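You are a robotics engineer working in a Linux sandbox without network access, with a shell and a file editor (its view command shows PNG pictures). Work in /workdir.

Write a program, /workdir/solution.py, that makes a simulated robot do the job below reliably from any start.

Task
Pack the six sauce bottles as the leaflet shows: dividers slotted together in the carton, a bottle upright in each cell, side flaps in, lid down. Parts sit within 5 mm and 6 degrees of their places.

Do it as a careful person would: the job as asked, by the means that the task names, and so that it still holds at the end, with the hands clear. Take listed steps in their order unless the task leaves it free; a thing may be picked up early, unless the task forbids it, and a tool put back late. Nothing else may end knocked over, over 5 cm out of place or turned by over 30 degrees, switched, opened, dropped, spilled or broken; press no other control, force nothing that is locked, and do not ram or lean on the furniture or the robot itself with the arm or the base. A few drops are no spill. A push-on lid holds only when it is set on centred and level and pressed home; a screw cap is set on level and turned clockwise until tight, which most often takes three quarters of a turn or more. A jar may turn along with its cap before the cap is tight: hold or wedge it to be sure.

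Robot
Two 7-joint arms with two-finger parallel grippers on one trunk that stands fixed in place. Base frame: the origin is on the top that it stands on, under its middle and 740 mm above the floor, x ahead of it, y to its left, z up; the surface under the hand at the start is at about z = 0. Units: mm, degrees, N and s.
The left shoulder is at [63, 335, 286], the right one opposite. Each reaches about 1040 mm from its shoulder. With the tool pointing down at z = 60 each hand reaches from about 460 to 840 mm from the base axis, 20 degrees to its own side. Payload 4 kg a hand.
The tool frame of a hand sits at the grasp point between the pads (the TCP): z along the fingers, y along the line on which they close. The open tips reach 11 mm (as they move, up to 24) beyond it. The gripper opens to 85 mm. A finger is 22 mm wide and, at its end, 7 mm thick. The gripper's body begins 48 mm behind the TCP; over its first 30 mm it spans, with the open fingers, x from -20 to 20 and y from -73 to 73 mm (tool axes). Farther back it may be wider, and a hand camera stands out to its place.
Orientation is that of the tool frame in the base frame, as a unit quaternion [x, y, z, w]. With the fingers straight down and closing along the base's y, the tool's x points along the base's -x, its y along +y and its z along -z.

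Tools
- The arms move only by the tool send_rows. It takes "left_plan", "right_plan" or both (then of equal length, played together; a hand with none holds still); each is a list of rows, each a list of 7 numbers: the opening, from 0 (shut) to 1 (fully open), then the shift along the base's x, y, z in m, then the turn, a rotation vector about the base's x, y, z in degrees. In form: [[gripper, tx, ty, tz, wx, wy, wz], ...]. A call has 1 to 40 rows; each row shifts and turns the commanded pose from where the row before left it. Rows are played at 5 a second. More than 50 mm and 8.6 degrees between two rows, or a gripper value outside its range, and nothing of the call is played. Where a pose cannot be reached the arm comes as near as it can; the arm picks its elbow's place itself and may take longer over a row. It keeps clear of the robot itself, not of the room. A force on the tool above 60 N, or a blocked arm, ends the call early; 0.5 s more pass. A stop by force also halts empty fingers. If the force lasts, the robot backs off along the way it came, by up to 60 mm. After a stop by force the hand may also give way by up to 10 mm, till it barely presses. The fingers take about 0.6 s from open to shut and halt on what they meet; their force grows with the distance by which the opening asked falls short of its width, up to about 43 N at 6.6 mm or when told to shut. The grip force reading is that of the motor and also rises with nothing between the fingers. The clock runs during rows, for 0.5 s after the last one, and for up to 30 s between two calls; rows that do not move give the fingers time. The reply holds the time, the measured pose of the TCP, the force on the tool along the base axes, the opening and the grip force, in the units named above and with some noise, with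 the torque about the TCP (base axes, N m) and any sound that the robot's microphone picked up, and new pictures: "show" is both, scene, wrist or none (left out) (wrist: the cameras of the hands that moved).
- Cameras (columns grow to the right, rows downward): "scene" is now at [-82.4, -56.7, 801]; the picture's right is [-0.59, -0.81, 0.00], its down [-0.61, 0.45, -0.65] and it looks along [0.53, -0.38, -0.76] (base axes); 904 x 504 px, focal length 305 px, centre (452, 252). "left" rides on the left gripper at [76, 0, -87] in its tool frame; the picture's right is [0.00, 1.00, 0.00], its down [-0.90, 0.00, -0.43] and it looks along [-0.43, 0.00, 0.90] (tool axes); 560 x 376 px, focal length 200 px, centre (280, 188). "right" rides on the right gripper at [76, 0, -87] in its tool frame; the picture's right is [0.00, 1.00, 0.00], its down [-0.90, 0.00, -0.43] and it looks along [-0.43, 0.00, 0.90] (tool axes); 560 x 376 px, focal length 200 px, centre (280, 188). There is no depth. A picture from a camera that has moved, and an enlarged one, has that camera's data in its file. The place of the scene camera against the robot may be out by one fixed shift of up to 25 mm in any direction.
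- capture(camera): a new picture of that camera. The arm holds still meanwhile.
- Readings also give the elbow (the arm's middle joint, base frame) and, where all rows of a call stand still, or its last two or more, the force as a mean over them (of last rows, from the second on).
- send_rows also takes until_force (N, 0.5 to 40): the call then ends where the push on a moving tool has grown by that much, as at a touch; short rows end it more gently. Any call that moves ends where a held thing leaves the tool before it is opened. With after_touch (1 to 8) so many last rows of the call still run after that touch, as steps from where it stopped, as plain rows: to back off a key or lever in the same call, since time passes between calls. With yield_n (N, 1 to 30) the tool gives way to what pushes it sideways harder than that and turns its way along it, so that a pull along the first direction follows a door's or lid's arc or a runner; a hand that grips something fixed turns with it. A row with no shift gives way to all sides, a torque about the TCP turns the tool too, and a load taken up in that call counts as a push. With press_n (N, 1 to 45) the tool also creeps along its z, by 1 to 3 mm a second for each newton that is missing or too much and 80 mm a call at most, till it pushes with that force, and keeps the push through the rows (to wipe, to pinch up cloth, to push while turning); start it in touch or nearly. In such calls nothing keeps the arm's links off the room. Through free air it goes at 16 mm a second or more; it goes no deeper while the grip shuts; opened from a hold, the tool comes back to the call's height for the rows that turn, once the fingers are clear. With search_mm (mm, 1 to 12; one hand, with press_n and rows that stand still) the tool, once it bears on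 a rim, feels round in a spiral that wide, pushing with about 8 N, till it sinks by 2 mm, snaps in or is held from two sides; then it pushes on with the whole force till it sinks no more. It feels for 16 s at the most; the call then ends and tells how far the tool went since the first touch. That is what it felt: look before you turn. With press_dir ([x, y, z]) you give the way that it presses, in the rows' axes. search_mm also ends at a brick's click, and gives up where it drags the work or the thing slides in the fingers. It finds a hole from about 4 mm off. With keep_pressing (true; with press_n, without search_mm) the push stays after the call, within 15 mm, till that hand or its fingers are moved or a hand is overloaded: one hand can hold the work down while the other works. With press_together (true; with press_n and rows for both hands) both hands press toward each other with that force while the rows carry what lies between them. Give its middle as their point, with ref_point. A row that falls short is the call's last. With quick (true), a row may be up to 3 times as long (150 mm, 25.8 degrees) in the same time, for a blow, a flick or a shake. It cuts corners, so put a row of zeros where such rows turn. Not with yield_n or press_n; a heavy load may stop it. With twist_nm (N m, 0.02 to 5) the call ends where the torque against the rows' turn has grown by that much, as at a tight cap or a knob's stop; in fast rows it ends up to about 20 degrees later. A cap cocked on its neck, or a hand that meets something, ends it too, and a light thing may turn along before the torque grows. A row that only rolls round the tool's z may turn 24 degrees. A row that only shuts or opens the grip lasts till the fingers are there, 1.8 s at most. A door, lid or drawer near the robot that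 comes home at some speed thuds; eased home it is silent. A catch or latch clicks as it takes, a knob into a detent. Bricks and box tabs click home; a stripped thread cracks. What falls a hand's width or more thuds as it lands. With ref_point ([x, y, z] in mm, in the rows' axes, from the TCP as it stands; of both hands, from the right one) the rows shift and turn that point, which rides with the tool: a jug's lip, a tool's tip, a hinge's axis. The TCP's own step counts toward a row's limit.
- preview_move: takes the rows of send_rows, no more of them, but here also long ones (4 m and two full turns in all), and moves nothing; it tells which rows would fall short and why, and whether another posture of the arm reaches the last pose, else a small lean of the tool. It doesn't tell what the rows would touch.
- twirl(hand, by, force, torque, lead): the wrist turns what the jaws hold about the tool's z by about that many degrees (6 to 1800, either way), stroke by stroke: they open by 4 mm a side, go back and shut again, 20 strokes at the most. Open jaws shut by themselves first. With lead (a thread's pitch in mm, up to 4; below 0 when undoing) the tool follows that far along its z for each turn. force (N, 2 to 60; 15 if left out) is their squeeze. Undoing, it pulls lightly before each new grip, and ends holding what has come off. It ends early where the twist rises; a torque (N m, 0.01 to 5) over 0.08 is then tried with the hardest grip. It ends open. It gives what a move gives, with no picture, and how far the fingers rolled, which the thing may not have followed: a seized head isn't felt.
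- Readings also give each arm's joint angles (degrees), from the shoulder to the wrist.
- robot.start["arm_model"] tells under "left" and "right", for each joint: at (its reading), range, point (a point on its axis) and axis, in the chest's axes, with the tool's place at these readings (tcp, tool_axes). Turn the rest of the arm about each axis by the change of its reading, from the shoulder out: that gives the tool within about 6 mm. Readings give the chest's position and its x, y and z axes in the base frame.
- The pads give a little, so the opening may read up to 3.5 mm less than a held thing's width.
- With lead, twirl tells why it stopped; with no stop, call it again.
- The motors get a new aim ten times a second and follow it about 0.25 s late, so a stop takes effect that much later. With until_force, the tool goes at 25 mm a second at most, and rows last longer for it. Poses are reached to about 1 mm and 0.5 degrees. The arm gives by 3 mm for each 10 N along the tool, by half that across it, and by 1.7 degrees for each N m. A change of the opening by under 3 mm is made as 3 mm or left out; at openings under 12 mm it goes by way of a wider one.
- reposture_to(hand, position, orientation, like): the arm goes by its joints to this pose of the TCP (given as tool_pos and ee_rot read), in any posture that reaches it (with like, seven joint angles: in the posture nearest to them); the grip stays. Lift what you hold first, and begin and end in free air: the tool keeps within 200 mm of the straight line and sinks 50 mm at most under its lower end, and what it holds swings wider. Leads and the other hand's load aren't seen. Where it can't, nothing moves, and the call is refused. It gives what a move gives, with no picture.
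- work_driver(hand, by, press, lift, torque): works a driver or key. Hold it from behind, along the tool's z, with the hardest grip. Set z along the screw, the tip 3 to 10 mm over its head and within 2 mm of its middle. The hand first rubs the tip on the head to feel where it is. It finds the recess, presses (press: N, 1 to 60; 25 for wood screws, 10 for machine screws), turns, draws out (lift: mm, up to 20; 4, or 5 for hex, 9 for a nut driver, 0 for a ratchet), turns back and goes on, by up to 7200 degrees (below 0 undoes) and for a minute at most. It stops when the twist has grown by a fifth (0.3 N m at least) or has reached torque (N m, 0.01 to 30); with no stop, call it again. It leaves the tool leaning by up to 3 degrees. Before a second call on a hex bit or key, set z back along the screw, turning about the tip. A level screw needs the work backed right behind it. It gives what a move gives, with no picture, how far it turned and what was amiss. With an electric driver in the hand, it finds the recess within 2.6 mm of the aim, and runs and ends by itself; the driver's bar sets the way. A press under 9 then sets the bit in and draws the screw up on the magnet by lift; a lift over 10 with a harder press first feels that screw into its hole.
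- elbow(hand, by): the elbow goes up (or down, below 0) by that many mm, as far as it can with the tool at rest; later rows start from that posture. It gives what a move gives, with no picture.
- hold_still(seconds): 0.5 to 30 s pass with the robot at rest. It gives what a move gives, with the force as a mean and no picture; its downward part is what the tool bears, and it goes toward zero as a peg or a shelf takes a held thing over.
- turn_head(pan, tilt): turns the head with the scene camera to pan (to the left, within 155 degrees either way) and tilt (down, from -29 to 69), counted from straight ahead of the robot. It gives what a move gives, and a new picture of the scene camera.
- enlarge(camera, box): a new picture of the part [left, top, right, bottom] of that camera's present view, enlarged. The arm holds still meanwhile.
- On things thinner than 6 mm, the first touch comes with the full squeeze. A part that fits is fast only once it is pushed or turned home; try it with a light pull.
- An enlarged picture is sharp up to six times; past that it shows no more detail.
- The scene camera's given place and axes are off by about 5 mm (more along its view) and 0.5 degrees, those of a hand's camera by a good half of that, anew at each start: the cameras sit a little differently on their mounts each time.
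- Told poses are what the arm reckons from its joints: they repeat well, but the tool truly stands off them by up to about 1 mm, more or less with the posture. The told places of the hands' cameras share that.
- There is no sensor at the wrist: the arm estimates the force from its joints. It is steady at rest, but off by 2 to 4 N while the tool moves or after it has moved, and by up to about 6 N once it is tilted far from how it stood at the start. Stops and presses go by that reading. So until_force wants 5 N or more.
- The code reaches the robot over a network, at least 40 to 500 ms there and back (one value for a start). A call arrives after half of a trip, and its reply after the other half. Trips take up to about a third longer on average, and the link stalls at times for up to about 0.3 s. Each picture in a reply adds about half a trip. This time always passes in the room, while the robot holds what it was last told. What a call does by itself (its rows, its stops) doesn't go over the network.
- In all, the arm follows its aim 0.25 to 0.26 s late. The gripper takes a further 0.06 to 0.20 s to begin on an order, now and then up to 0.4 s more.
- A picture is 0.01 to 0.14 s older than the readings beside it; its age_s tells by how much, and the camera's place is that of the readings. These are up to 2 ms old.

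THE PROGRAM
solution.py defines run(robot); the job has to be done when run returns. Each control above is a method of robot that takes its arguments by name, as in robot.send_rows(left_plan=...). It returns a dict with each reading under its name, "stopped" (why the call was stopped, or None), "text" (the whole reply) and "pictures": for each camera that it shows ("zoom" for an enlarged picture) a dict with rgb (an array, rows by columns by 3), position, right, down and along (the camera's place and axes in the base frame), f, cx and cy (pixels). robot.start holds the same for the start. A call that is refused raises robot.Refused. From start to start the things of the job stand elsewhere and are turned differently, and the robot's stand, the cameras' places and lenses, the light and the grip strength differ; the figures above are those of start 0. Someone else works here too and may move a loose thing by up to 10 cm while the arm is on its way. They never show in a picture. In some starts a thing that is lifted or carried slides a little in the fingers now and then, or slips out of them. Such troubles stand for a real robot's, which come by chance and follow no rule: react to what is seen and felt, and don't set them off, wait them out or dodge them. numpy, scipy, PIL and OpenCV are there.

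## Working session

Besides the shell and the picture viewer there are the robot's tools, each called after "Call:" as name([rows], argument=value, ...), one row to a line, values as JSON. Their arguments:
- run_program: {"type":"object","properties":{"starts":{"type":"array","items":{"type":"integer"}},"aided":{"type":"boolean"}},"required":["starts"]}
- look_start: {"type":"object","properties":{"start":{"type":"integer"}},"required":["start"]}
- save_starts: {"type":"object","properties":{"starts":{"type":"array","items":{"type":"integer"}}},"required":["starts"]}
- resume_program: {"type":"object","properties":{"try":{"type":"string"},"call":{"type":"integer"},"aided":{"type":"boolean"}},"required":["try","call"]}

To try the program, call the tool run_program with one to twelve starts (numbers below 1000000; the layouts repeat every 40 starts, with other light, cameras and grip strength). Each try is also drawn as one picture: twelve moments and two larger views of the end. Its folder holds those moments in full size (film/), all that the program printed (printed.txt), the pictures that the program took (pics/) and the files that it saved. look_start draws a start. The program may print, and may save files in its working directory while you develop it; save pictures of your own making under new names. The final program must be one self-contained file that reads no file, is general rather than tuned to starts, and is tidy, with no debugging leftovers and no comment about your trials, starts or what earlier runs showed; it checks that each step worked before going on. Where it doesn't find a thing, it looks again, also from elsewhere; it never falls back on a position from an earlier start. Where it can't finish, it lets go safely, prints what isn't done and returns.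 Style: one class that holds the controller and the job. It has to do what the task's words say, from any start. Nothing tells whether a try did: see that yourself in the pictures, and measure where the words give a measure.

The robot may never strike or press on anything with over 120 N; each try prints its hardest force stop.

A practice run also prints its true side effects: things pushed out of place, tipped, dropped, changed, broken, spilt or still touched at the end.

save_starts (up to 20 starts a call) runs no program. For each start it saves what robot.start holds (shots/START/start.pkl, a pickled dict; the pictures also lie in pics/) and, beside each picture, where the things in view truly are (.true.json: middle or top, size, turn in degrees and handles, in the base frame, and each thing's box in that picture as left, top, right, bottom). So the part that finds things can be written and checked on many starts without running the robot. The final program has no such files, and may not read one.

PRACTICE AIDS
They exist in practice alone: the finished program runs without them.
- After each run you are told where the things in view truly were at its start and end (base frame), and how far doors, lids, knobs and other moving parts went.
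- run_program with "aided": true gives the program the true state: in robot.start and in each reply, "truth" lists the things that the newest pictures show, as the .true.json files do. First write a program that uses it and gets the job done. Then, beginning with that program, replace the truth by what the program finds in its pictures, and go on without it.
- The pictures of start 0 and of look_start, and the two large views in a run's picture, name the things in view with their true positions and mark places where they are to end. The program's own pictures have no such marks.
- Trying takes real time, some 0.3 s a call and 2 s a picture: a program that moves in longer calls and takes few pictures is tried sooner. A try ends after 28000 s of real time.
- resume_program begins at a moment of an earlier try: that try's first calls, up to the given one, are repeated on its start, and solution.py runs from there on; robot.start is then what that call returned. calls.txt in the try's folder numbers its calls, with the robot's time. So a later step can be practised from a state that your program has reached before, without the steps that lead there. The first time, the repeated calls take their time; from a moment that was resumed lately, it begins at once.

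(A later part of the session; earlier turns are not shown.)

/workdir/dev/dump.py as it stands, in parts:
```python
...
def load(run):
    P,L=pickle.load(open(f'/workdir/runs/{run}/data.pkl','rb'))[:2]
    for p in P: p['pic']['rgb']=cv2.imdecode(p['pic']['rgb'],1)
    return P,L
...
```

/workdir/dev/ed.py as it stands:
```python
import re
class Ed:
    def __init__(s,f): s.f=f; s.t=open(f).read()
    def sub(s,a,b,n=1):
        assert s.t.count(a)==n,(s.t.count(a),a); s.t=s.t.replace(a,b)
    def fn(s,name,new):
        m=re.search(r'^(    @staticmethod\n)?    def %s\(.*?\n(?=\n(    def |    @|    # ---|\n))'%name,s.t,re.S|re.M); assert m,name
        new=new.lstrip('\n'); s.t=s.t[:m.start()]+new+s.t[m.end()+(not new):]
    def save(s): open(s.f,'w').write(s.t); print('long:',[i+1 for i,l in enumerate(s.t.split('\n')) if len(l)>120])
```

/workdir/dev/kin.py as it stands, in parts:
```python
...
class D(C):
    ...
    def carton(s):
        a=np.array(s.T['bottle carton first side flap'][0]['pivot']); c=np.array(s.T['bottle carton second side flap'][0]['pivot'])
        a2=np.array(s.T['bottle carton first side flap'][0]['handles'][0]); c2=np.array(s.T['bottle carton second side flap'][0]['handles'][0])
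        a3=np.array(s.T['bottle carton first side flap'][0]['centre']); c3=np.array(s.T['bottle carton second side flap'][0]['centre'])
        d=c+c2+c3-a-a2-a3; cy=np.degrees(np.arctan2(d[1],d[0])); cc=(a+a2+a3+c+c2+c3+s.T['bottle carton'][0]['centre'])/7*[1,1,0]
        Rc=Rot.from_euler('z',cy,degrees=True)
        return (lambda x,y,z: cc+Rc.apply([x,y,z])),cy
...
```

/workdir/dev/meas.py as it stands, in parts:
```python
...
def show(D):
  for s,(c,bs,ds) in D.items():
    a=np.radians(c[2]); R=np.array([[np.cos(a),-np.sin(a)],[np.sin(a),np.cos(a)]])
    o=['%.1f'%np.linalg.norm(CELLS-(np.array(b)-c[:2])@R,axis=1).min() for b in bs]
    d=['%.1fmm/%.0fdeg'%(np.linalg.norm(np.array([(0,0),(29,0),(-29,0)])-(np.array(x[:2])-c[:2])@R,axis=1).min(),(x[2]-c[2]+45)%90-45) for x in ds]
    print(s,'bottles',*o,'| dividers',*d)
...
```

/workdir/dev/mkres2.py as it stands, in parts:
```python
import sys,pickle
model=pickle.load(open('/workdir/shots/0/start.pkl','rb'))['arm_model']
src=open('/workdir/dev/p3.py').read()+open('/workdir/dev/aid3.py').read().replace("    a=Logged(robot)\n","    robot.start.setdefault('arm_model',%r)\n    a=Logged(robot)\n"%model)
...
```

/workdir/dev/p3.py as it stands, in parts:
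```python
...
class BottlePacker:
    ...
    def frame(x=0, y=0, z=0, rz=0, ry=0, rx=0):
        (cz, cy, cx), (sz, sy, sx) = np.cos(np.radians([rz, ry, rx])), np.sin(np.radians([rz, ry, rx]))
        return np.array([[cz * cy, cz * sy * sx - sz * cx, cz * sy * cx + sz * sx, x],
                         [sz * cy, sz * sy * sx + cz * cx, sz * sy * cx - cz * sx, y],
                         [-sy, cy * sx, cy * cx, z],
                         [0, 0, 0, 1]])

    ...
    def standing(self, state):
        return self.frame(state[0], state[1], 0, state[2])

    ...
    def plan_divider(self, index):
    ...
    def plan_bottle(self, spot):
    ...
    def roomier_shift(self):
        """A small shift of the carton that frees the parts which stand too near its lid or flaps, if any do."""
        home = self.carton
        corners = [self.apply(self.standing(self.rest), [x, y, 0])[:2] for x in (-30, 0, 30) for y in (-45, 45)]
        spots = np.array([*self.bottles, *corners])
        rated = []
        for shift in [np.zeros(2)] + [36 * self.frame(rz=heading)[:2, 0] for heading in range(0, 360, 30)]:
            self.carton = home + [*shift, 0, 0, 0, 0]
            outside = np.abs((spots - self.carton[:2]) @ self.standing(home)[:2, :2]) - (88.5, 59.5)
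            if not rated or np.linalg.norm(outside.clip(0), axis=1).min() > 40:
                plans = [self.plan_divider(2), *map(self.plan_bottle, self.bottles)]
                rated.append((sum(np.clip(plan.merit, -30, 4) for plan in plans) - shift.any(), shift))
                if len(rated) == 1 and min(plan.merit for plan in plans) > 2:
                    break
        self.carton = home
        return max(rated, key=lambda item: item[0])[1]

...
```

Call:
run_program(starts=[424,425,426,427,428,429,430,431,432,433,434,435])

```text
start 424: the program ran to its end; ended at 821 s after 382 calls; force stops 0; side effects: none; picture: runs/045_start424/film.png
truly, at the start (base frame, mm): bottle carton middle [333.0, -511.0, 57.0], turned 40.0 degrees; long divider middle [316.0, -785.0, 50.0], turned -162.0 degrees; short divider middle [302.0, -742.0, 50.0], turned -162.0 degrees; short divider middle [288.0, -699.0, 50.0], turned -162.0 degrees; sauce bottle middle [451.0, -339.0, 52.0], turned -75.0 degrees; sauce bottle middle [489.0, -221.0, 52.0], turned -93.0 degrees; sauce bottle middle [325.0, -243.0, 52.0], turned 180.0 degrees; sauce bottle middle [489.0, -540.0, 52.0], turned 72.0 degrees; sauce bottle middle [204.0, -354.0, 52.0], turned -61.0 degrees; sauce bottle middle [349.0, -171.0, 52.0], turned 152.0 degrees; leaflet middle [37.0, -664.0, 133.0], turned 104.0 degrees; bottle carton first side flap middle [258.0, -573.0, 132.0], turned to 118.0 degrees (shut 0.0, open 170.0); divider rest middle [302.0, -742.0, 12.0], turned 108.0 degrees; orange t-shirt middle [290.0, 136.0, 28.0], its own corners (two of the hem, then the upper outer ends) [[353.0, 118.0, 2.0], [324.0, 205.0, 2.0], [294.0, 232.0, 1.0], [334.0, 54.0, 1.0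]], the middle of its top edge [190.0, 157.0, 2.0], 20% lying open; bottle carton lid middle [282.0, -449.0, 169.0], turned to 112.0 degrees (shut 0.0, open 170.0)
truly, at the end (base frame, mm): bottle carton middle [337.0, -517.0, 57.0], turned 39.0 degrees; sauce bottle middle [401.0, -504.0, 55.0], turned 171.0 degrees; sauce bottle middle [275.0, -530.0, 55.0], turned -9.0 degrees; sauce bottle middle [355.0, -540.0, 55.0], turned 70.0 degrees; bottle carton lid middle [337.0, -517.0, 116.0], turned to 0.0 degrees (shut 0.0, open 170.0)
truly, parts that move: bottle carton first side flap turns from 0 (shut) to 170 (open) degrees: 118 at the start, 0.5 to 119 on the way, 0.5 at the end; bottle carton lid turns from 0 (shut) to 170 (open) degrees: 112 at the start, -0 to 134.9 on the way, 0 at the end; bottle carton second side flap turns from 0 (shut) to 170 (open) degrees: 118 at the start, 0.5 to 119 on the way, 0.5 at the end
The bottles are packed, the side flaps are in and the lid is down.

start 425: the program ran to its end; ended at 894 s after 384 calls; force stops 0; side effects: none; picture: runs/045_start425/film.png
truly, at the start (base frame, mm): bottle carton middle [267.0, -539.0, 57.0], turned -163.0 degrees; long divider middle [266.0, -780.0, 50.0], turned 179.0 degrees; short divider middle [267.0, -735.0, 50.0], turned 179.0 degrees; short divider middle [267.0, -690.0, 50.0], turned 179.0 degrees; sauce bottle middle [379.0, -301.0, 52.0], turned -132.0 degrees; sauce bottle middle [314.0, -106.0, 52.0], turned -119.0 degrees; sauce bottle middle [327.0, -209.0, 52.0], turned -77.0 degrees; sauce bottle middle [169.0, -309.0, 52.0], turned 172.0 degrees; sauce bottle middle [166.0, -232.0, 52.0], turned -130.0 degrees; sauce bottle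 middle [194.0, -74.0, 52.0], turned 163.0 degrees; bottle carton second side flap middle [173.0, -567.0, 132.0], turned to 118.0 degrees (shut 0.0, open 170.0); leaflet middle [-31.0, -655.0, 133.0], turned 108.0 degrees; bottle carton lid middle [290.0, -615.0, 169.0], turned to 112.0 degrees (shut 0.0, open 170.0); bottle carton first side flap middle [360.0, -511.0, 132.0], turned to 118.0 degrees (shut 0.0, open 170.0); divider rest middle [267.0, -735.0, 12.0], turned 89.0 degrees
truly, at the end (base frame, mm): bottle carton middle [280.0, -485.0, 57.0], turned -163.0 degrees; sauce bottle middle [233.0, -529.0, 55.0], turned -161.0 degrees; sauce bottle middle [215.0, -472.0, 55.0], turned -121.0 degrees; bottle carton lid middle [280.0, -485.0, 116.0], turned to 0.0 degrees (shut 0.0, open 170.0)
truly, parts that move: bottle carton second side flap turns from 0 (shut) to 170 (open) degrees: 118 at the start, 0.5 to 118.9 on the way, 0.5 at the end; bottle carton lid turns from 0 (shut) to 170 (open) degrees: 112 at the start, -0 to 134.8 on the way, 0 at the end; bottle carton first side flap turns from 0 (shut) to 170 (open) degrees: 118 at the start, 0.5 to 118.8 on the way, 0.5 at the end
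The bottles are packed, the side flaps are in and the lid is down.

start 426: the program ran to its end; ended at 994 s after 425 calls; force stops 0; side effects: none; picture: runs/045_start426/film.png
truly, at the start (base frame, mm): bottle carton middle [209.0, -50.0, 57.0], turned 99.0 degrees; long divider middle [227.0, -292.0, 50.0], turned 151.0 degrees; short divider middle [249.0, -253.0, 50.0], turned 151.0 degrees; short divider middle [270.0, -214.0, 50.0], turned 151.0 degrees; sauce bottle middle [224.0, 150.0, 52.0], turned -101.0 degrees; sauce bottle middle [180.0, 279.0, 52.0], turned -73.0 degrees; sauce bottle middle [93.0, 55.0, 52.0], turned 13.0 degrees; sauce bottle middle [304.0, 192.0, 52.0], turned 175.0 degrees; sauce bottle middle [75.0, -75.0, 52.0], turned 18.0 degrees; sauce bottle middle [-51.0, 125.0, 52.0], turned 28.0 degrees; bottle carton second side flap middle [194.0, 46.0, 132.0], turned to 118.0 degrees (shut 0.0, open 170.0); bottle carton first side flap middle [224.0, -146.0, 132.0], turned to 118.0 degrees (shut 0.0, open 170.0); bottle carton lid middle [130.0, -62.0, 169.0], turned to 112.0 degrees (shut 0.0, open 170.0); divider rest middle [249.0, -253.0, 12.0], turned 61.0 degrees
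truly, at the end (base frame, mm): bottle carton middle [255.0, -47.0, 57.0], turned 99.0 degrees; long divider middle [255.0, -47.0, 45.0], turned 99.0 degrees; short divider middle [259.0, -75.0, 45.0], turned -171.0 degrees; short divider middle [251.0, -19.0, 45.0], turned -171.0 degrees; sauce bottle middle [275.0, 16.0, 55.0], turned -46.0 degrees; sauce bottle middle [218.0, 7.0, 55.0], turned -79.0 degrees; sauce bottle middle [235.0, -109.0, 55.0], turned -85.0 degrees
truly, parts that move: bottle carton second side flap turns from 0 (shut) to 170 (open) degrees: 118 at the start, -0 to 119.4 on the way, 0.5 at the end; bottle carton first side flap turns from 0 (shut) to 170 (open) degrees: 118 at the start, 0.5 to 118.8 on the way, 0.5 at the end; bottle carton lid turns from 0 (shut) to 170 (open) degrees: 112 at the start, -0 to 134.8 on the way, 0 at the end
The bottles are packed, the side flaps are in and the lid is down.

start 427: the program ran to its end; ended at 779 s after 376 calls; force stops 0; side effects: none; picture: runs/045_start427/film.png
truly, at the start (base frame, mm): bottle carton middle [277.0, -536.0, 57.0], turned 94.0 degrees; long divider middle [268.0, -850.0, 50.0], turned 156.0 degrees; short divider middle [286.0, -809.0, 50.0], turned 156.0 degrees; short divider middle [305.0, -768.0, 50.0], turned 156.0 degrees; sauce bottle middle [293.0, -362.0, 52.0], turned 129.0 degrees; sauce bottle middle [396.0, -488.0, 52.0], turned -167.0 degrees; sauce bottle middle [400.0, -226.0, 52.0], turned 45.0 degrees; sauce bottle middle [313.0, -109.0, 52.0], turned 72.0 degrees; sauce bottle middle [374.0, -403.0, 52.0], turned -92.0 degrees; sauce bottle middle [159.0, -363.0, 52.0], turned -23.0 degrees; bottle carton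 lid middle [197.0, -541.0, 169.0], turned to 112.0 degrees (shut 0.0, open 170.0); leaflet middle [5.0, -667.0, 133.0], turned 98.0 degrees; bottle carton first side flap middle [283.0, -633.0, 132.0], turned to 118.0 degrees (shut 0.0, open 170.0); bottle carton second side flap middle [270.0, -438.0, 132.0], turned to 118.0 degrees (shut 0.0, open 170.0); orange t-shirt middle [240.0, 86.0, 28.0], its own corners (two of the hem, then the upper outer ends) [[303.0, 68.0, 2.0], [274.0, 155.0, 2.0], [244.0, 182.0, 1.0], [284.0, 4.0, 1.0]], the middle of its top edge [140.0, 107.0, 2.0], 20% lying open; divider rest middle [286.0, -809.0, 12.0], turned 66.0 degrees
truly, at the end (base frame, mm): bottle carton middle [282.0, -538.0, 57.0], turned 94.0 degrees; sauce bottle middle [306.0, -477.0, 55.0], turned 118.0 degrees; sauce bottle middle [259.0, -598.0, 55.0], turned -177.0 degrees; sauce bottle middle [249.0, -480.0, 55.0], turned 81.0 degrees; sauce bottle middle [317.0, -593.0, 55.0], turned -89.0 degrees; sauce bottle middle [313.0, -534.0, 55.0], turned -133.0 degrees; bottle carton second side flap middle [277.0, -474.0, 112.0], turned to 0.5 degrees (shut 0.0, open 170.0); bottle carton lid middle [282.0, -538.0, 116.0], turned to 0.0 degrees (shut 0.0, open 170.0)
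truly, parts that move: bottle carton lid turns from 0 (shut) to 170 (open) degrees: 112 at the start, -0 to 135.3 on the way, 0 at the end; bottle carton first side flap turns from 0 (shut) to 170 (open) degrees: 118 at the start, 0.5 to 118.5 on the way, 0.5 at the end; bottle carton second side flap turns from 0 (shut) to 170 (open) degrees: 118 at the start, 0.5 to 118.4 on the way, 0.5 at the end
The bottles are packed, the side flaps are in and the lid is down.

start 428: the program ran to its end; ended at 874 s after 402 calls; force stops 0; side effects: none; picture: runs/045_start428/film.png
truly, at the start (base frame, mm): bottle carton middle [438.0, -611.0, 57.0], turned 106.0 degrees; long divider middle [215.0, -772.0, 50.0], turned 146.0 degrees; short divider middle [240.0, -735.0, 50.0], turned 146.0 degrees; short divider middle [265.0, -697.0, 50.0], turned 146.0 degrees; sauce bottle middle [201.0, -588.0, 52.0], turned -111.0 degrees; sauce bottle middle [482.0, -197.0, 52.0], turned -63.0 degrees; sauce bottle middle [381.0, -362.0, 52.0], turned -164.0 degrees; sauce bottle middle [223.0, -489.0, 52.0], turned 148.0 degrees; sauce bottle middle [210.0, -383.0, 52.0], turned 76.0 degrees; sauce bottle middle [290.0, -99.0, 52.0], turned 92.0 degrees; leaflet middle [-30.0, -635.0, 133.0], turned 92.0 degrees; divider rest middle [240.0, -735.0, 12.0], turned 56.0 degrees; bottle carton lid middle [361.0, -632.0, 169.0], turned to 112.0 degrees (shut 0.0, open 170.0); orange t-shirt middle [290.0, 136.0, 28.0], its own corners (two of the hem, then the upper outer ends) [[353.0, 118.0, 2.0], [324.0, 205.0, 2.0], [294.0, 232.0, 1.0], [334.0, 54.0, 1.0]], the middle of its top edge [190.0, 157.0, 2.0], 20% lying open; bottle carton first side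 flap middle [464.0, -704.0, 132.0], turned to 118.0 degrees (shut 0.0, open 170.0)
truly, at the end (base frame, mm): bottle carton middle [447.0, -611.0, 57.0], turned 104.0 degrees; sauce bottle middle [406.0, -562.0, 55.0], turned 143.0 degrees; sauce bottle middle [491.0, -661.0, 55.0], turned 90.0 degrees; sauce bottle middle [433.0, -676.0, 55.0], turned -165.0 degrees; bottle carton lid middle [447.0, -611.0, 116.0], turned to 0.0 degrees (shut 0.0, open 170.0)
truly, parts that move: bottle carton lid turns from 0 (shut) to 170 (open) degrees: 112 at the start, -0 to 134.4 on the way, 0 at the end; bottle carton first side flap turns from 0 (shut) to 170 (open) degrees: 118 at the start, 0.1 to 119.6 on the way, 0.5 at the end; bottle carton second side flap turns from 0 (shut) to 170 (open) degrees: 118 at the start, 0.4 to 118.6 on the way, 0.5 at the end
The bottles are packed, the side flaps are in and the lid is down.

start 429: the program ran to its end; ended at 862 s after 427 calls; force stops 0; side effects: none; picture: runs/045_start429/film.png
truly, at the start (base frame, mm): bottle carton middle [275.0, -603.0, 57.0], turned -93.0 degrees; long divider middle [377.0, -843.0, 50.0], turned -171.0 degrees; short divider middle [370.0, -799.0, 50.0], turned -171.0 degrees; short divider middle [364.0, -754.0, 50.0], turned -171.0 degrees; sauce bottle middle [499.0, -163.0, 52.0], turned -52.0 degrees; sauce bottle middle [345.0, -394.0, 52.0], turned -133.0 degrees; sauce bottle middle [468.0, -353.0, 52.0], turned 131.0 degrees; sauce bottle middle [493.0, -544.0, 52.0], turned 142.0 degrees; sauce bottle middle [289.0, -221.0, 52.0], turned 113.0 degrees; sauce bottle middle [551.0, -343.0, 52.0], turned -92.0 degrees; bottle carton second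 side flap middle [270.0, -700.0, 132.0], turned to 118.0 degrees (shut 0.0, open 170.0); bottle carton lid middle [354.0, -607.0, 169.0], turned to 112.0 degrees (shut 0.0, open 170.0); bottle carton first side flap middle [279.0, -506.0, 132.0], turned to 118.0 degrees (shut 0.0, open 170.0); leaflet middle [53.0, -761.0, 133.0], turned 98.0 degrees; orange t-shirt middle [340.0, 86.0, 28.0], its own corners (two of the hem, then the upper outer ends) [[403.0, 68.0, 2.0], [374.0, 155.0, 2.0], [344.0, 182.0, 1.0], [384.0, 4.0, 1.0]], the middle of its top edge [240.0, 107.0, 2.0], 20% lying open; divider rest middle [370.0, -799.0, 12.0], turned 99.0 degrees
truly, at the end (base frame, mm): bottle carton middle [284.0, -601.0, 57.0], turned -102.0 degrees; sauce bottle middle [268.0, -539.0, 55.0], turned -136.0 degrees; sauce bottle middle [245.0, -651.0, 55.0], turned 171.0 degrees; sauce bottle middle [255.0, -598.0, 55.0], turned 120.0 degrees; sauce bottle middle [324.0, -552.0, 55.0], turned -82.0 degrees; sauce bottle middle [313.0, -608.0, 55.0], turned -109.0 degrees; sauce bottle middle [302.0, -664.0, 55.0], turned 166.0 degrees; bottle carton lid middle [284.0, -601.0, 116.0], turned to 0.0 degrees (shut 0.0, open 170.0)
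truly, parts that move: bottle carton second side flap turns from 0 (shut) to 170 (open) degrees: 118 at the start, -0 to 118.5 on the way, 0.5 at the end; bottle carton lid turns from 0 (shut) to 170 (open) degrees: 112 at the start, -0 to 135.5 on the way, 0 at the end; bottle carton first side flap turns from 0 (shut) to 170 (open) degrees: 118 at the start, 0.5 to 118.4 on the way, 0.5 at the end
The bottles are packed, the side flaps are in and the lid is down.

start 430: the program ran to its end; ended at 845 s after 379 calls; force stops 0; side effects: none; picture: runs/045_start430/film.png
truly, at the start (base frame, mm): bottle carton middle [361.0, -477.0, 57.0], turned -89.0 degrees; long divider middle [350.0, -766.0, 50.0], turned -169.0 degrees; short divider middle [341.0, -722.0, 50.0], turned -169.0 degrees; short divider middle [332.0, -678.0, 50.0], turned -169.0 degrees; sauce bottle middle [539.0, -410.0, 52.0], turned -155.0 degrees; sauce bottle middle [430.0, -244.0, 52.0], turned -164.0 degrees; sauce bottle middle [502.0, -522.0, 52.0], turned -83.0 degrees; sauce bottle middle [532.0, -256.0, 52.0], turned 75.0 degrees; sauce bottle middle [462.0, -336.0, 52.0], turned 99.0 degrees; sauce bottle middle [175.0, -432.0, 52.0], turned 136.0 degrees; bottle carton lid middle [441.0, -476.0, 169.0], turned to 112.0 degrees (shut 0.0, open 170.0); bottle carton second side flap middle [362.0, -575.0, 132.0], turned to 118.0 degrees (shut 0.0, open 170.0); bottle carton first side flap middle [360.0, -380.0, 132.0], turned to 118.0 degrees (shut 0.0, open 170.0); orange t-shirt middle [340.0, 86.0, 28.0], its own corners (two of the hem, then the upper outer ends) [[403.0, 68.0, 2.0], [374.0, 155.0, 2.0], [344.0, 182.0, 1.0], [384.0, 4.0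, 1.0]], the middle of its top edge [240.0, 107.0, 2.0], 20% lying open; divider rest middle [341.0, -722.0, 12.0], turned 101.0 degrees
truly, at the end (base frame, mm): bottle carton middle [352.0, -479.0, 57.0], turned -91.0 degrees; sauce bottle middle [380.0, -537.0, 55.0], turned -80.0 degrees; sauce bottle middle [321.0, -537.0, 55.0], turned 121.0 degrees; sauce bottle middle [381.0, -423.0, 55.0], turned 97.0 degrees; sauce bottle middle [323.0, -421.0, 55.0], turned 119.0 degrees; sauce bottle middle [321.0, -479.0, 55.0], turned 68.0 degrees; bottle carton lid middle [352.0, -479.0, 116.0], turned to 0.0 degrees (shut 0.0, open 170.0); bottle carton first side flap middle [352.0, -414.0, 112.0], turned to 0.5 degrees (shut 0.0, open 170.0)
truly, parts that move: bottle carton lid turns from 0 (shut) to 170 (open) degrees: 112 at the start, -0 to 135.6 on the way, 0 at the end; bottle carton second side flap turns from 0 (shut) to 170 (open) degrees: 118 at the start, -0 to 119 on the way, 0.5 at the end; bottle carton first side flap turns from 0 (shut) to 170 (open) degrees: 118 at the start, -0 to 118.9 on the way, 0.5 at the end
The bottles are packed, the side flaps are in and the lid is down.

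start 431: the program ran to its end; ended at 816 s after 382 calls; force stops 0; side effects: none; picture: runs/045_start431/film.png
truly, at the start (base frame, mm): bottle carton middle [301.0, -514.0, 57.0], turned -180.0 degrees; long divider middle [318.0, -715.0, 50.0], turned 164.0 degrees; short divider middle [330.0, -672.0, 50.0], turned 164.0 degrees; short divider middle [342.0, -629.0, 50.0], turned 164.0 degrees; sauce bottle middle [371.0, -99.0, 52.0], turned 98.0 degrees; sauce bottle middle [463.0, -301.0, 52.0], turned 64.0 degrees; sauce bottle middle [193.0, -136.0, 52.0], turned 79.0 degrees; sauce bottle middle [384.0, -307.0, 52.0], turned 49.0 degrees; sauce bottle middle [184.0, -318.0, 52.0], turned -18.0 degrees; sauce bottle middle [281.0, -232.0, 52.0], turned -50.0 degrees; bottle carton lid middle [302.0, -594.0, 169.0], turned to 112.0 degrees (shut 0.0, open 170.0); leaflet middle [36.0, -628.0, 133.0], turned 97.0 degrees; bottle carton second side flap middle [204.0, -515.0, 132.0], turned to 118.0 degrees (shut 0.0, open 170.0); divider rest middle [330.0, -672.0, 12.0], turned 74.0 degrees; bottle carton first side flap middle [399.0, -514.0, 132.0], turned to 118.0 degrees (shut 0.0, open 170.0); blue shorts middle [262.0, -1130.0, 3.0], its own corners (two of the hem, then the upper outer ends) [[500.0, -1447.0, 7.0], [500.0, -813.0, 7.0], [20.0, -932.0, 7.0], [21.0, -1325.0, 11.0]], the middle of its top edge [20.0, -1130.0, 2.0], 100% lying open
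truly, at the end (base frame, mm): bottle carton middle [306.0, -470.0, 57.0], turned -180.0 degrees; sauce bottle middle [251.0, -499.0, 55.0], turned 7.0 degrees; sauce bottle middle [364.0, -498.0, 55.0], turned 79.0 degrees; sauce bottle middle [248.0, -441.0, 55.0], turned 17.0 degrees; sauce bottle middle [306.0, -441.0, 55.0], turned -124.0 degrees; bottle carton lid middle [306.0, -470.0, 116.0], turned to 0.0 degrees (shut 0.0, open 170.0)
truly, parts that move: bottle carton lid turns from 0 (shut) to 170 (open) degrees: 112 at the start, -0 to 134.7 on the way, 0 at the end; bottle carton second side flap turns from 0 (shut) to 170 (open) degrees: 118 at the start, 0.4 to 118.7 on the way, 0.5 at the end; bottle carton first side flap turns from 0 (shut) to 170 (open) degrees: 118 at the start, 0.5 to 118.7 on the way, 0.5 at the end
The bottles are packed, the side flaps are in and the lid is down.

start 432: the program ran to its end; ended at 908 s after 374 calls; force stops 0; side effects: none; picture: runs/045_start432/film.png
truly, at the start (base frame, mm): bottle carton middle [257.0, -541.0, 57.0], turned 116.0 degrees; long divider middle [345.0, -828.0, 50.0], turned 168.0 degrees; short divider middle [354.0, -784.0, 50.0], turned 168.0 degrees; short divider middle [364.0, -740.0, 50.0], turned 168.0 degrees; sauce bottle middle [421.0, -243.0, 52.0], turned -56.0 degrees; sauce bottle middle [174.0, -301.0, 52.0], turned 70.0 degrees; sauce bottle middle [490.0, -478.0, 52.0], turned -123.0 degrees; sauce bottle middle [454.0, -659.0, 52.0], turned 86.0 degrees; sauce bottle middle [325.0, -177.0, 52.0], turned 146.0 degrees; sauce bottle middle [364.0, -383.0, 52.0], turned -66.0 degrees; bottle carton lid middle [185.0, -576.0, 169.0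], turned to 112.0 degrees (shut 0.0, open 170.0); bottle carton first side flap middle [300.0, -629.0, 132.0], turned to 118.0 degrees (shut 0.0, open 170.0); bottle carton second side flap middle [214.0, -454.0, 132.0], turned to 118.0 degrees (shut 0.0, open 170.0); leaflet middle [2.0, -677.0, 133.0], turned 98.0 degrees; orange t-shirt middle [290.0, 36.0, 28.0], its own corners (two of the hem, then the upper outer ends) [[353.0, 18.0, 2.0], [324.0, 105.0, 2.0], [294.0, 132.0, 1.0], [334.0, -46.0, 1.0]], the middle of its top edge [190.0, 57.0, 2.0], 20% lying open; divider rest middle [354.0, -784.0, 12.0], turned 78.0 degrees
truly, at the end (base frame, mm): bottle carton middle [258.0, -543.0, 57.0], turned 116.0 degrees; sauce bottle middle [284.0, -531.0, 55.0], turned -90.0 degrees; sauce bottle middle [207.0, -504.0, 55.0], turned -23.0 degrees; sauce bottle middle [310.0, -582.0, 55.0], turned 22.0 degrees; sauce bottle middle [257.0, -479.0, 55.0], turned -85.0 degrees; bottle carton lid middle [258.0, -543.0, 116.0], turned to 0.0 degrees (shut 0.0, open 170.0); bottle carton second side flap middle [230.0, -484.0, 112.0], turned to 0.5 degrees (shut 0.0, open 170.0)
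truly, parts that move: bottle carton lid turns from 0 (shut) to 170 (open) degrees: 112 at the start, -0 to 134.4 on the way, 0 at the end; bottle carton first side flap turns from 0 (shut) to 170 (open) degrees: 118 at the start, 0.3 to 118.8 on the way, 0.5 at the end; bottle carton second side flap turns from 0 (shut) to 170 (open) degrees: 118 at the start, 0.5 to 118.8 on the way, 0.5 at the end
The bottles are packed, the side flaps are in and the lid is down.

start 433: the program ran to its end; ended at 848 s after 376 calls; force stops 0; side effects: none; picture: runs/045_start433/film.png
truly, at the start (base frame, mm): bottle carton middle [338.0, -430.0, 57.0], turned 117.0 degrees; long divider middle [350.0, -683.0, 50.0], turned 143.0 degrees; short divider middle [377.0, -648.0, 50.0], turned 143.0 degrees; short divider middle [404.0, -612.0, 50.0], turned 143.0 degrees; sauce bottle middle [489.0, -189.0, 52.0], turned 33.0 degrees; sauce bottle middle [535.0, -283.0, 52.0], turned 152.0 degrees; sauce bottle middle [396.0, -256.0, 52.0], turned 56.0 degrees; sauce bottle middle [434.0, -66.0, 52.0], turned 16.0 degrees; sauce bottle middle [482.0, -422.0, 52.0], turned -95.0 degrees; sauce bottle middle [352.0, -132.0, 52.0], turned -95.0 degrees; bottle carton first side flap middle [382.0, -517.0, 132.0], turned to 118.0 degrees (shut 0.0, open 170.0); bottle carton lid middle [267.0, -466.0, 169.0], turned to 112.0 degrees (shut 0.0, open 170.0); divider rest middle [377.0, -648.0, 12.0], turned 53.0 degrees; bottle carton second side flap middle [294.0, -343.0, 132.0], turned to 118.0 degrees (shut 0.0, open 170.0); orange t-shirt middle [340.0, 186.0, 28.0], its own corners (two of the hem, then the upper outer ends) [[403.0, 168.0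, 2.0], [374.0, 255.0, 2.0], [344.0, 282.0, 1.0], [384.0, 104.0, 1.0]], the middle of its top edge [240.0, 207.0, 2.0], 20% lying open; leaflet middle [62.0, -648.0, 133.0], turned 79.0 degrees
truly, at the end (base frame, mm): bottle carton middle [342.0, -428.0, 57.0], turned 116.0 degrees; sauce bottle middle [395.0, -468.0, 55.0], turned -76.0 degrees; sauce bottle middle [341.0, -492.0, 55.0], turned -32.0 degrees; sauce bottle middle [316.0, -442.0, 55.0], turned 67.0 degrees; sauce bottle middle [291.0, -389.0, 55.0], turned 72.0 degrees; sauce bottle middle [368.0, -415.0, 55.0], turned -114.0 degrees; sauce bottle middle [343.0, -363.0, 55.0], turned -158.0 degrees; bottle carton lid middle [342.0, -428.0, 116.0], turned to 0.0 degrees (shut 0.0, open 170.0); bottle carton second side flap middle [313.0, -371.0, 112.0], turned to 0.5 degrees (shut 0.0, open 170.0)
truly, parts that move: bottle carton first side flap turns from 0 (shut) to 170 (open) degrees: 118 at the start, 0 to 118.3 on the way, 0.5 at the end; bottle carton lid turns from 0 (shut) to 170 (open) degrees: 112 at the start, -0 to 135.5 on the way, 0 at the end; bottle carton second side flap turns from 0 (shut) to 170 (open) degrees: 118 at the start, 0.2 to 118.3 on the way, 0.5 at the end
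The bottles are packed, the side flaps are in and the lid is down.

start 434: the program ran to its end; ended at 791 s after 375 calls; force stops 0; side effects: none; picture: runs/045_start434/film.png
truly, at the start (base frame, mm): bottle carton middle [479.0, -286.0, 57.0], turned -141.0 degrees; long divider middle [726.0, -400.0, 50.0], turned -119.0 degrees; short divider middle [686.0, -378.0, 50.0], turned -119.0 degrees; short divider middle [647.0, -356.0, 50.0], turned -119.0 degrees; sauce bottle middle [211.0, 66.0, 52.0], turned -136.0 degrees; sauce bottle middle [275.0, -12.0, 52.0], turned 108.0 degrees; sauce bottle middle [537.0, -128.0, 52.0], turned -102.0 degrees; sauce bottle middle [393.0, -7.0, 52.0], turned 126.0 degrees; sauce bottle middle [330.0, -268.0, 52.0], turned 133.0 degrees; sauce bottle middle [187.0, -73.0, 52.0], turned -72.0 degrees; leaflet middle [422.0, -616.0, 133.0], turned 147.0 degrees; bottle carton lid middle [529.0, -348.0, 169.0], turned to 112.0 degrees (shut 0.0, open 170.0); bottle carton second side flap middle [403.0, -347.0, 132.0], turned to 118.0 degrees (shut 0.0, open 170.0); bottle carton first side flap middle [554.0, -224.0, 132.0], turned to 118.0 degrees (shut 0.0, open 170.0); divider rest middle [686.0, -378.0, 12.0], turned 151.0 degrees
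truly, at the end (base frame, mm): bottle carton middle [471.0, -273.0, 57.0], turned -141.0 degrees; long divider middle [471.0, -273.0, 45.0], turned -141.0 degrees; short divider middle [493.0, -255.0, 45.0], turned 130.0 degrees; short divider middle [449.0, -291.0, 45.0], turned 129.0 degrees; sauce bottle middle [407.0, -289.0, 55.0], turned 102.0 degrees; sauce bottle middle [533.0, -257.0, 55.0], turned -48.0 degrees; sauce bottle middle [446.0, -332.0, 55.0], turned -90.0 degrees; sauce bottle middle [490.0, -294.0, 55.0], turned -82.0 degrees; bottle carton second side flap middle [421.0, -313.0, 112.0], turned to 0.5 degrees (shut 0.0, open 170.0); bottle carton lid middle [471.0, -273.0, 116.0], turned to 0.0 degrees (shut 0.0, open 170.0); leaflet middle [422.0, -616.0, 133.0], turned 147.0 degrees
truly, parts that move: bottle carton lid turns from 0 (shut) to 170 (open) degrees: 112 at the start, -0 to 134.7 on the way, 0 at the end; bottle carton second side flap turns from 0 (shut) to 170 (open) degrees: 118 at the start, 0.5 to 119.1 on the way, 0.5 at the end; bottle carton first side flap turns from 0 (shut) to 170 (open) degrees: 118 at the start, 0.5 to 119.1 on the way, 0.5 at the end
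The bottles are packed, the side flaps are in and the lid is down.

start 435: the program ran to its end; ended at 1043 s after 464 calls; force stops 0; side effects: none; picture: runs/045_start435/film.png
truly, at the start (base frame, mm): bottle carton middle [311.0, -386.0, 57.0], turned -107.0 degrees; long divider middle [482.0, -743.0, 50.0], turned -155.0 degrees; short divider middle [462.0, -702.0, 50.0], turned -155.0 degrees; short divider middle [443.0, -662.0, 50.0], turned -155.0 degrees; sauce bottle middle [491.0, -556.0, 52.0], turned -103.0 degrees; sauce bottle middle [398.0, -176.0, 52.0], turned -86.0 degrees; sauce bottle middle [222.0, -52.0, 52.0], turned 149.0 degrees; sauce bottle middle [305.0, -217.0, 52.0], turned -156.0 degrees; sauce bottle middle [200.0, -197.0, 52.0], turned -19.0 degrees; sauce bottle middle [530.0, -67.0, 52.0], turned -37.0 degrees; leaflet middle [63.0, -675.0, 133.0], turned 83.0 degrees; bottle carton second side flap middle [283.0, -479.0, 132.0], turned to 118.0 degrees (shut 0.0, open 170.0); bottle carton first side flap middle [340.0, -293.0, 132.0], turned to 118.0 degrees (shut 0.0, open 170.0); bottle carton lid middle [388.0, -409.0, 169.0], turned to 112.0 degrees (shut 0.0, open 170.0); orange t-shirt middle [340.0, 186.0, 28.0], its own corners (two of the hem, then the upper outer ends) [[403.0, 168.0, 2.0], [374.0, 255.0, 2.0], [344.0, 282.0, 1.0], [384.0, 104.0, 1.0]], the middle of its top edge [240.0, 207.0, 2.0], 20% lying open; divider rest middle [462.0, -702.0, 12.0], turned 115.0 degrees
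truly, at the end (base frame, mm): bottle carton middle [306.0, -388.0, 57.0], turned -107.0 degrees; sauce bottle middle [279.0, -380.0, 55.0], turned -133.0 degrees; sauce bottle middle [318.0, -451.0, 55.0], turned -129.0 degrees; bottle carton lid middle [306.0, -388.0, 116.0], turned to 0.0 degrees (shut 0.0, open 170.0); bottle carton first side flap middle [325.0, -327.0, 112.0], turned to 0.5 degrees (shut 0.0, open 170.0)
truly, parts that move: bottle carton second side flap turns from 0 (shut) to 170 (open) degrees: 118 at the start, 0.5 to 118.3 on the way, 0.5 at the end; bottle carton first side flap turns from 0 (shut) to 170 (open) degrees: 118 at the start, 0.5 to 118.3 on the way, 0.5 at the end; bottle carton lid turns from 0 (shut) to 170 (open) degrees: 112 at the start, -0 to 135.1 on the way, 0 at the end
Setback: a part slipped out of the fingers
Setback: a part slipped out of the fingers
The bottles are packed, the side flaps are in and the lid is down.
```

```bash
cd /workdir/dev; cp p3.py p3_v045.py; python - <<'E'
import meas,contents
D={424:((337,-517,39),[(401,-504),(275,-530),(355,-540)],[]),
425:((280,-485,-163),[(233,-529),(215,-472)],[]),
426:((255,-47,99),[(275,16),(218,7),(235,-109)],[(255,-47,99),(259,-75,-171),(251,-19,-171)]),
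427:((282,-538,94),[(306,-477),(259,-598),(249,-480),(317,-593),(313,-534)],[]),
428:((447,-611,104),[(406,-562),(491,-661),(433,-676)],[]),
429:((284,-601,-102),[(268,-539),(245,-651),(255,-598),(324,-552),(313,-608),(302,-664)],[]),
430:((352,-479,-91),[(380,-537),(321,-537),(381,-423),(323,-421),(321,-479)],[]),
431:((306,-470,-180),[(251,-499),(364,-498),(248,-441),(306,-441)],[]),
432:((258,-543,116),[(284,-531),(207,-504),(310,-582),(257,-479)],[]),
433:((342,-428,116),[(395,-468),(341,-492),(316,-442),(291,-389),(368,-415),(343,-363)],[]),
434:((471,-273,-141),[(407,-289),(533,-257),(446,-332),(490,-294)],[(471,-273,-141),(493,-255,130),(449,-291,129)]),
435:((306,-388,-107),[(279,-380),(318,-451)],[])}
meas.show(D); contents.go('045',{s:v[0] for s,v in D.items()})
E
cat > shiftsize.py <<'E'
import numpy as np,pickle,types,multiprocessing as mp
src=open('p3.py').read().replace("[36 * self.frame","[self.size * self.frame"); M=types.ModuleType('m'); exec(src,M.__dict__)
S={410:((258,-418,-99),(362,-605,-173),[(542,-394),(506,-289),(469,-482),(425,-94),(174,-241),(427,-237)]),
416:((447,-572,-110),(474,-763,179),[(339,-407),(388,-211),(536,-352),(297,-291),(166,-327),(431,-396)]),
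419:((205,-195,-72),(233,-414,-153),[(274,67),(409,5),(80,182),(286,168),(372,-186),(158,37)]),
422:((424,-504,-149),(361,-697,157),[(380,-314),(483,-82),(493,-277),(416,-202),(260,-233),(175,-62)]),
425:((267,-539,-163),(267,-735,179),[(379,-301),(314,-106),(327,-209),(169,-309),(166,-232),(194,-74)]),
426:((209,-50,99),(249,-253,151),[(224,150),(180,279),(93,55),(304,192),(75,-75),(-51,125)]),
431:((301,-514,-180),(330,-672,164),[(371,-99),(463,-301),(193,-136),(384,-307),(184,-318),(281,-232)])}
def one(s):
    c,r,bs=S[s]; b=M.BottlePacker(types.SimpleNamespace(start=pickle.load(open('/workdir/shots/0/start.pkl','rb'))))
    b.rest=np.r_[r,0.]; b.bottles=[np.array(p,float) for p in bs]; out=[]
    for b.size in (0,18,24,28,36):
        b.carton=np.r_[c,112,118,118.]; sh=b.roomier_shift() if b.size else np.zeros(2); b.carton[:2]+=sh
        out.append('%d:%s div %.0f bot %.0f'%(b.size,(sh@b.standing(b.carton)[:2,:2]).round().astype(int),b.plan_divider(2).merit,min(b.plan_bottle(p).merit for p in b.bottles)))
    return s,' | '.join(out)
with mp.Pool(4) as p:
    for r in p.map(one,S): print(*r)
E
OMP_NUM_THREADS=1 timeout 560 python shiftsize.py
```

```text
424 bottles 1.2 1.6 0.5 | dividers
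425 bottles 0.7 2.5 | dividers
426 bottles 1.3 1.4 0.5 | dividers 0.0mm/0deg 0.8mm/0deg 0.8mm/0deg
427 bottles 1.4 1.9 2.2 2.2 2.9 | dividers
428 bottles 1.2 2.0 1.7 | dividers
429 bottles 0.8 1.6 3.1 1.8 1.2 1.7 | dividers
430 bottles 0.5 1.1 1.8 1.1 2.1 | dividers
431 bottles 3.0 1.0 0.0 0.0 | dividers
432 bottles 0.7 0.6 0.7 1.8 | dividers
433 bottles 1.6 0.9 1.3 0.6 0.3 0.4 | dividers
434 bottles 2.1 2.4 1.8 1.7 | dividers 0.0mm/0deg 0.6mm/1deg 0.6mm/0deg
435 bottles 0.9 1.5 | dividers
424 fit 0.96 bottles 2.0 2.1 0.7 0.7 0.5 0.0 skews 0 -1
425 fit 0.95 bottles 0.7 1.0 1.8 0.5 1.6 2.8 skews 0 0
426 fit 0.90 bottles 0.5 1.8 1.6 1.5 1.1 1.1 skews 0 0
427 fit 0.91 bottles 1.6 2.1 0.5 1.6 1.6 2.5 skews 0 0
428 fit 0.95 bottles 1.0 1.1 0.7 2.1 1.8 0.5 skews 0 -1
429 fit 0.80 bottles 1.6 1.0 1.1 0.7 1.6 2.5 skews 1 0
430 fit 0.95 bottles 1.6 0.7 0.5 1.1 1.1 1.6 skews 0 0
431 fit 0.93 bottles 1.0 3.5 0.5 1.0 1.1 0.5 skews 0 0
432 fit 0.92 bottles 1.6 1.0 0.7 1.1 1.6 0.0 skews 1 -1
433 fit 0.92 bottles 2.1 1.5 1.4 1.6 1.5 1.4 skews 1 0
434 fit 0.93 bottles 2.5 2.2 1.6 1.0 1.8 2.5 skews 0 0
435 fit 0.96 bottles 1.5 2.8 1.5 0.7 2.1 1.6 skews 0 0
410 0:[0 0] div 0 bot 4 | 18:[-17   6] div 4 bot 4 | 24:[-22   9] div 4 bot 4 | 28:[-26  10] div 4 bot 4 | 36:[-34  13] div 6 bot 4
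416 0:[0 0] div -4 bot 5 | 18:[-12 -14] div 0 bot 5 | 24:[-15 -18] div 0 bot 5 | 28:[-18 -21] div 3 bot 5 | 36:[-23 -28] div 5 bot 5
419 0:[0 0] div -3 bot 5 | 18:[-18  -4] div 4 bot 6 | 24:[-23  -5] div 4 bot 6 | 28:[-27  -6] div 4 bot 6 | 36:[-35  -7] div 4 bot 6
422 0:[0 0] div -5 bot 6 | 18:[-16  -9] div 5 bot 6 | 24:[-12 -21] div 6 bot 6 | 28:[-24 -14] div 7 bot 6 | 36:[-36   1] div 7 bot 6
425 0:[0 0] div -1 bot 6 | 18:[-13 -12] div 7 bot 6 | 24:[-18 -16] div 7 bot 6 | 28:[-20 -19] div 7 bot 6 | 36:[-26 -25] div 7 bot 6
426 0:[0 0] div 8 bot -17 | 18:[ -3 -18] div 8 bot -5 | 24:[ -4 -24] div 8 bot -0 | 28:[ -4 -28] div 8 bot 2 | 36:[ -6 -36] div 8 bot 5
431 0:[0 0] div -15 bot 5 | 18:[ -9 -16] div -5 bot 5 | 24:[-12 -21] div -4 bot 5 | 28:[ 14 -24] div -1 bot 5 | 36:[  0 -36] div 2 bot 5
```

```bash
cd /workdir/dev; python - <<'E'
from ed import Ed
e=Ed('p3.py')
e.sub("""        rated = []
        for shift in [np.zeros(2)] + [36 * self.frame(rz=heading)[:2, 0] for heading in range(0, 360, 30)]:
            self.carton = home""","""        rated = []
        for length, heading in [(0, 0), *itertools.product((20, 36), range(0, 360, 30))]:
            shift = length * self.frame(rz=heading)[:2, 0]
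            self.carton = home""")
e.sub("if not rated or np.linalg","if not length or np.linalg")
e.sub("- shift.any(), shift))","- length / 30, shift))")
e.sub("if len(rated) == 1 and min(","if not length and min(")
e.save()
E
cp p3.py ../solution.py; diff p3_v045.py p3.py; OMP_NUM_THREADS=1 python - <<'E'
import p3,types,pickle,numpy as np,time
b=p3.BottlePacker(types.SimpleNamespace(start=pickle.load(open('/workdir/shots/0/start.pkl','rb'))))
b.carton[:3]=267,-539,-163; b.rest=np.array([267,-735,179,0.]); b.bottles=[np.array(p,float) for p in [(379,-301),(314,-106),(327,-209),(169,-309),(166,-232),(194,-74)]]
t=time.process_time(); print(b.roomier_shift(),time.process_time()-t)
E
```

```text
long: []
704c704,705
<         for shift in [np.zeros(2)] + [36 * self.frame(rz=heading)[:2, 0] for heading in range(0, 360, 30)]:
---
>         for length, heading in [(0, 0), *itertools.product((20, 36), range(0, 360, 30))]:
>             shift = length * self.frame(rz=heading)[:2, 0]
707c708
<             if not rated or np.linalg.norm(outside.clip(0), axis=1).min() > 40:
---
>             if not length or np.linalg.norm(outside.clip(0), axis=1).min() > 40:
709,710c710,711
<                 rated.append((sum(np.clip(plan.merit, -30, 4) for plan in plans) - shift.any(), shift))
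<                 if len(rated) == 1 and min(plan.merit for plan in plans) > 2:
---
>                 rated.append((sum(np.clip(plan.merit, -30, 4) for plan in plans) - length / 30, shift))
>                 if not length and min(plan.merit for plan in plans) > 2:
[10.         17.32050808] 50.370091263
```

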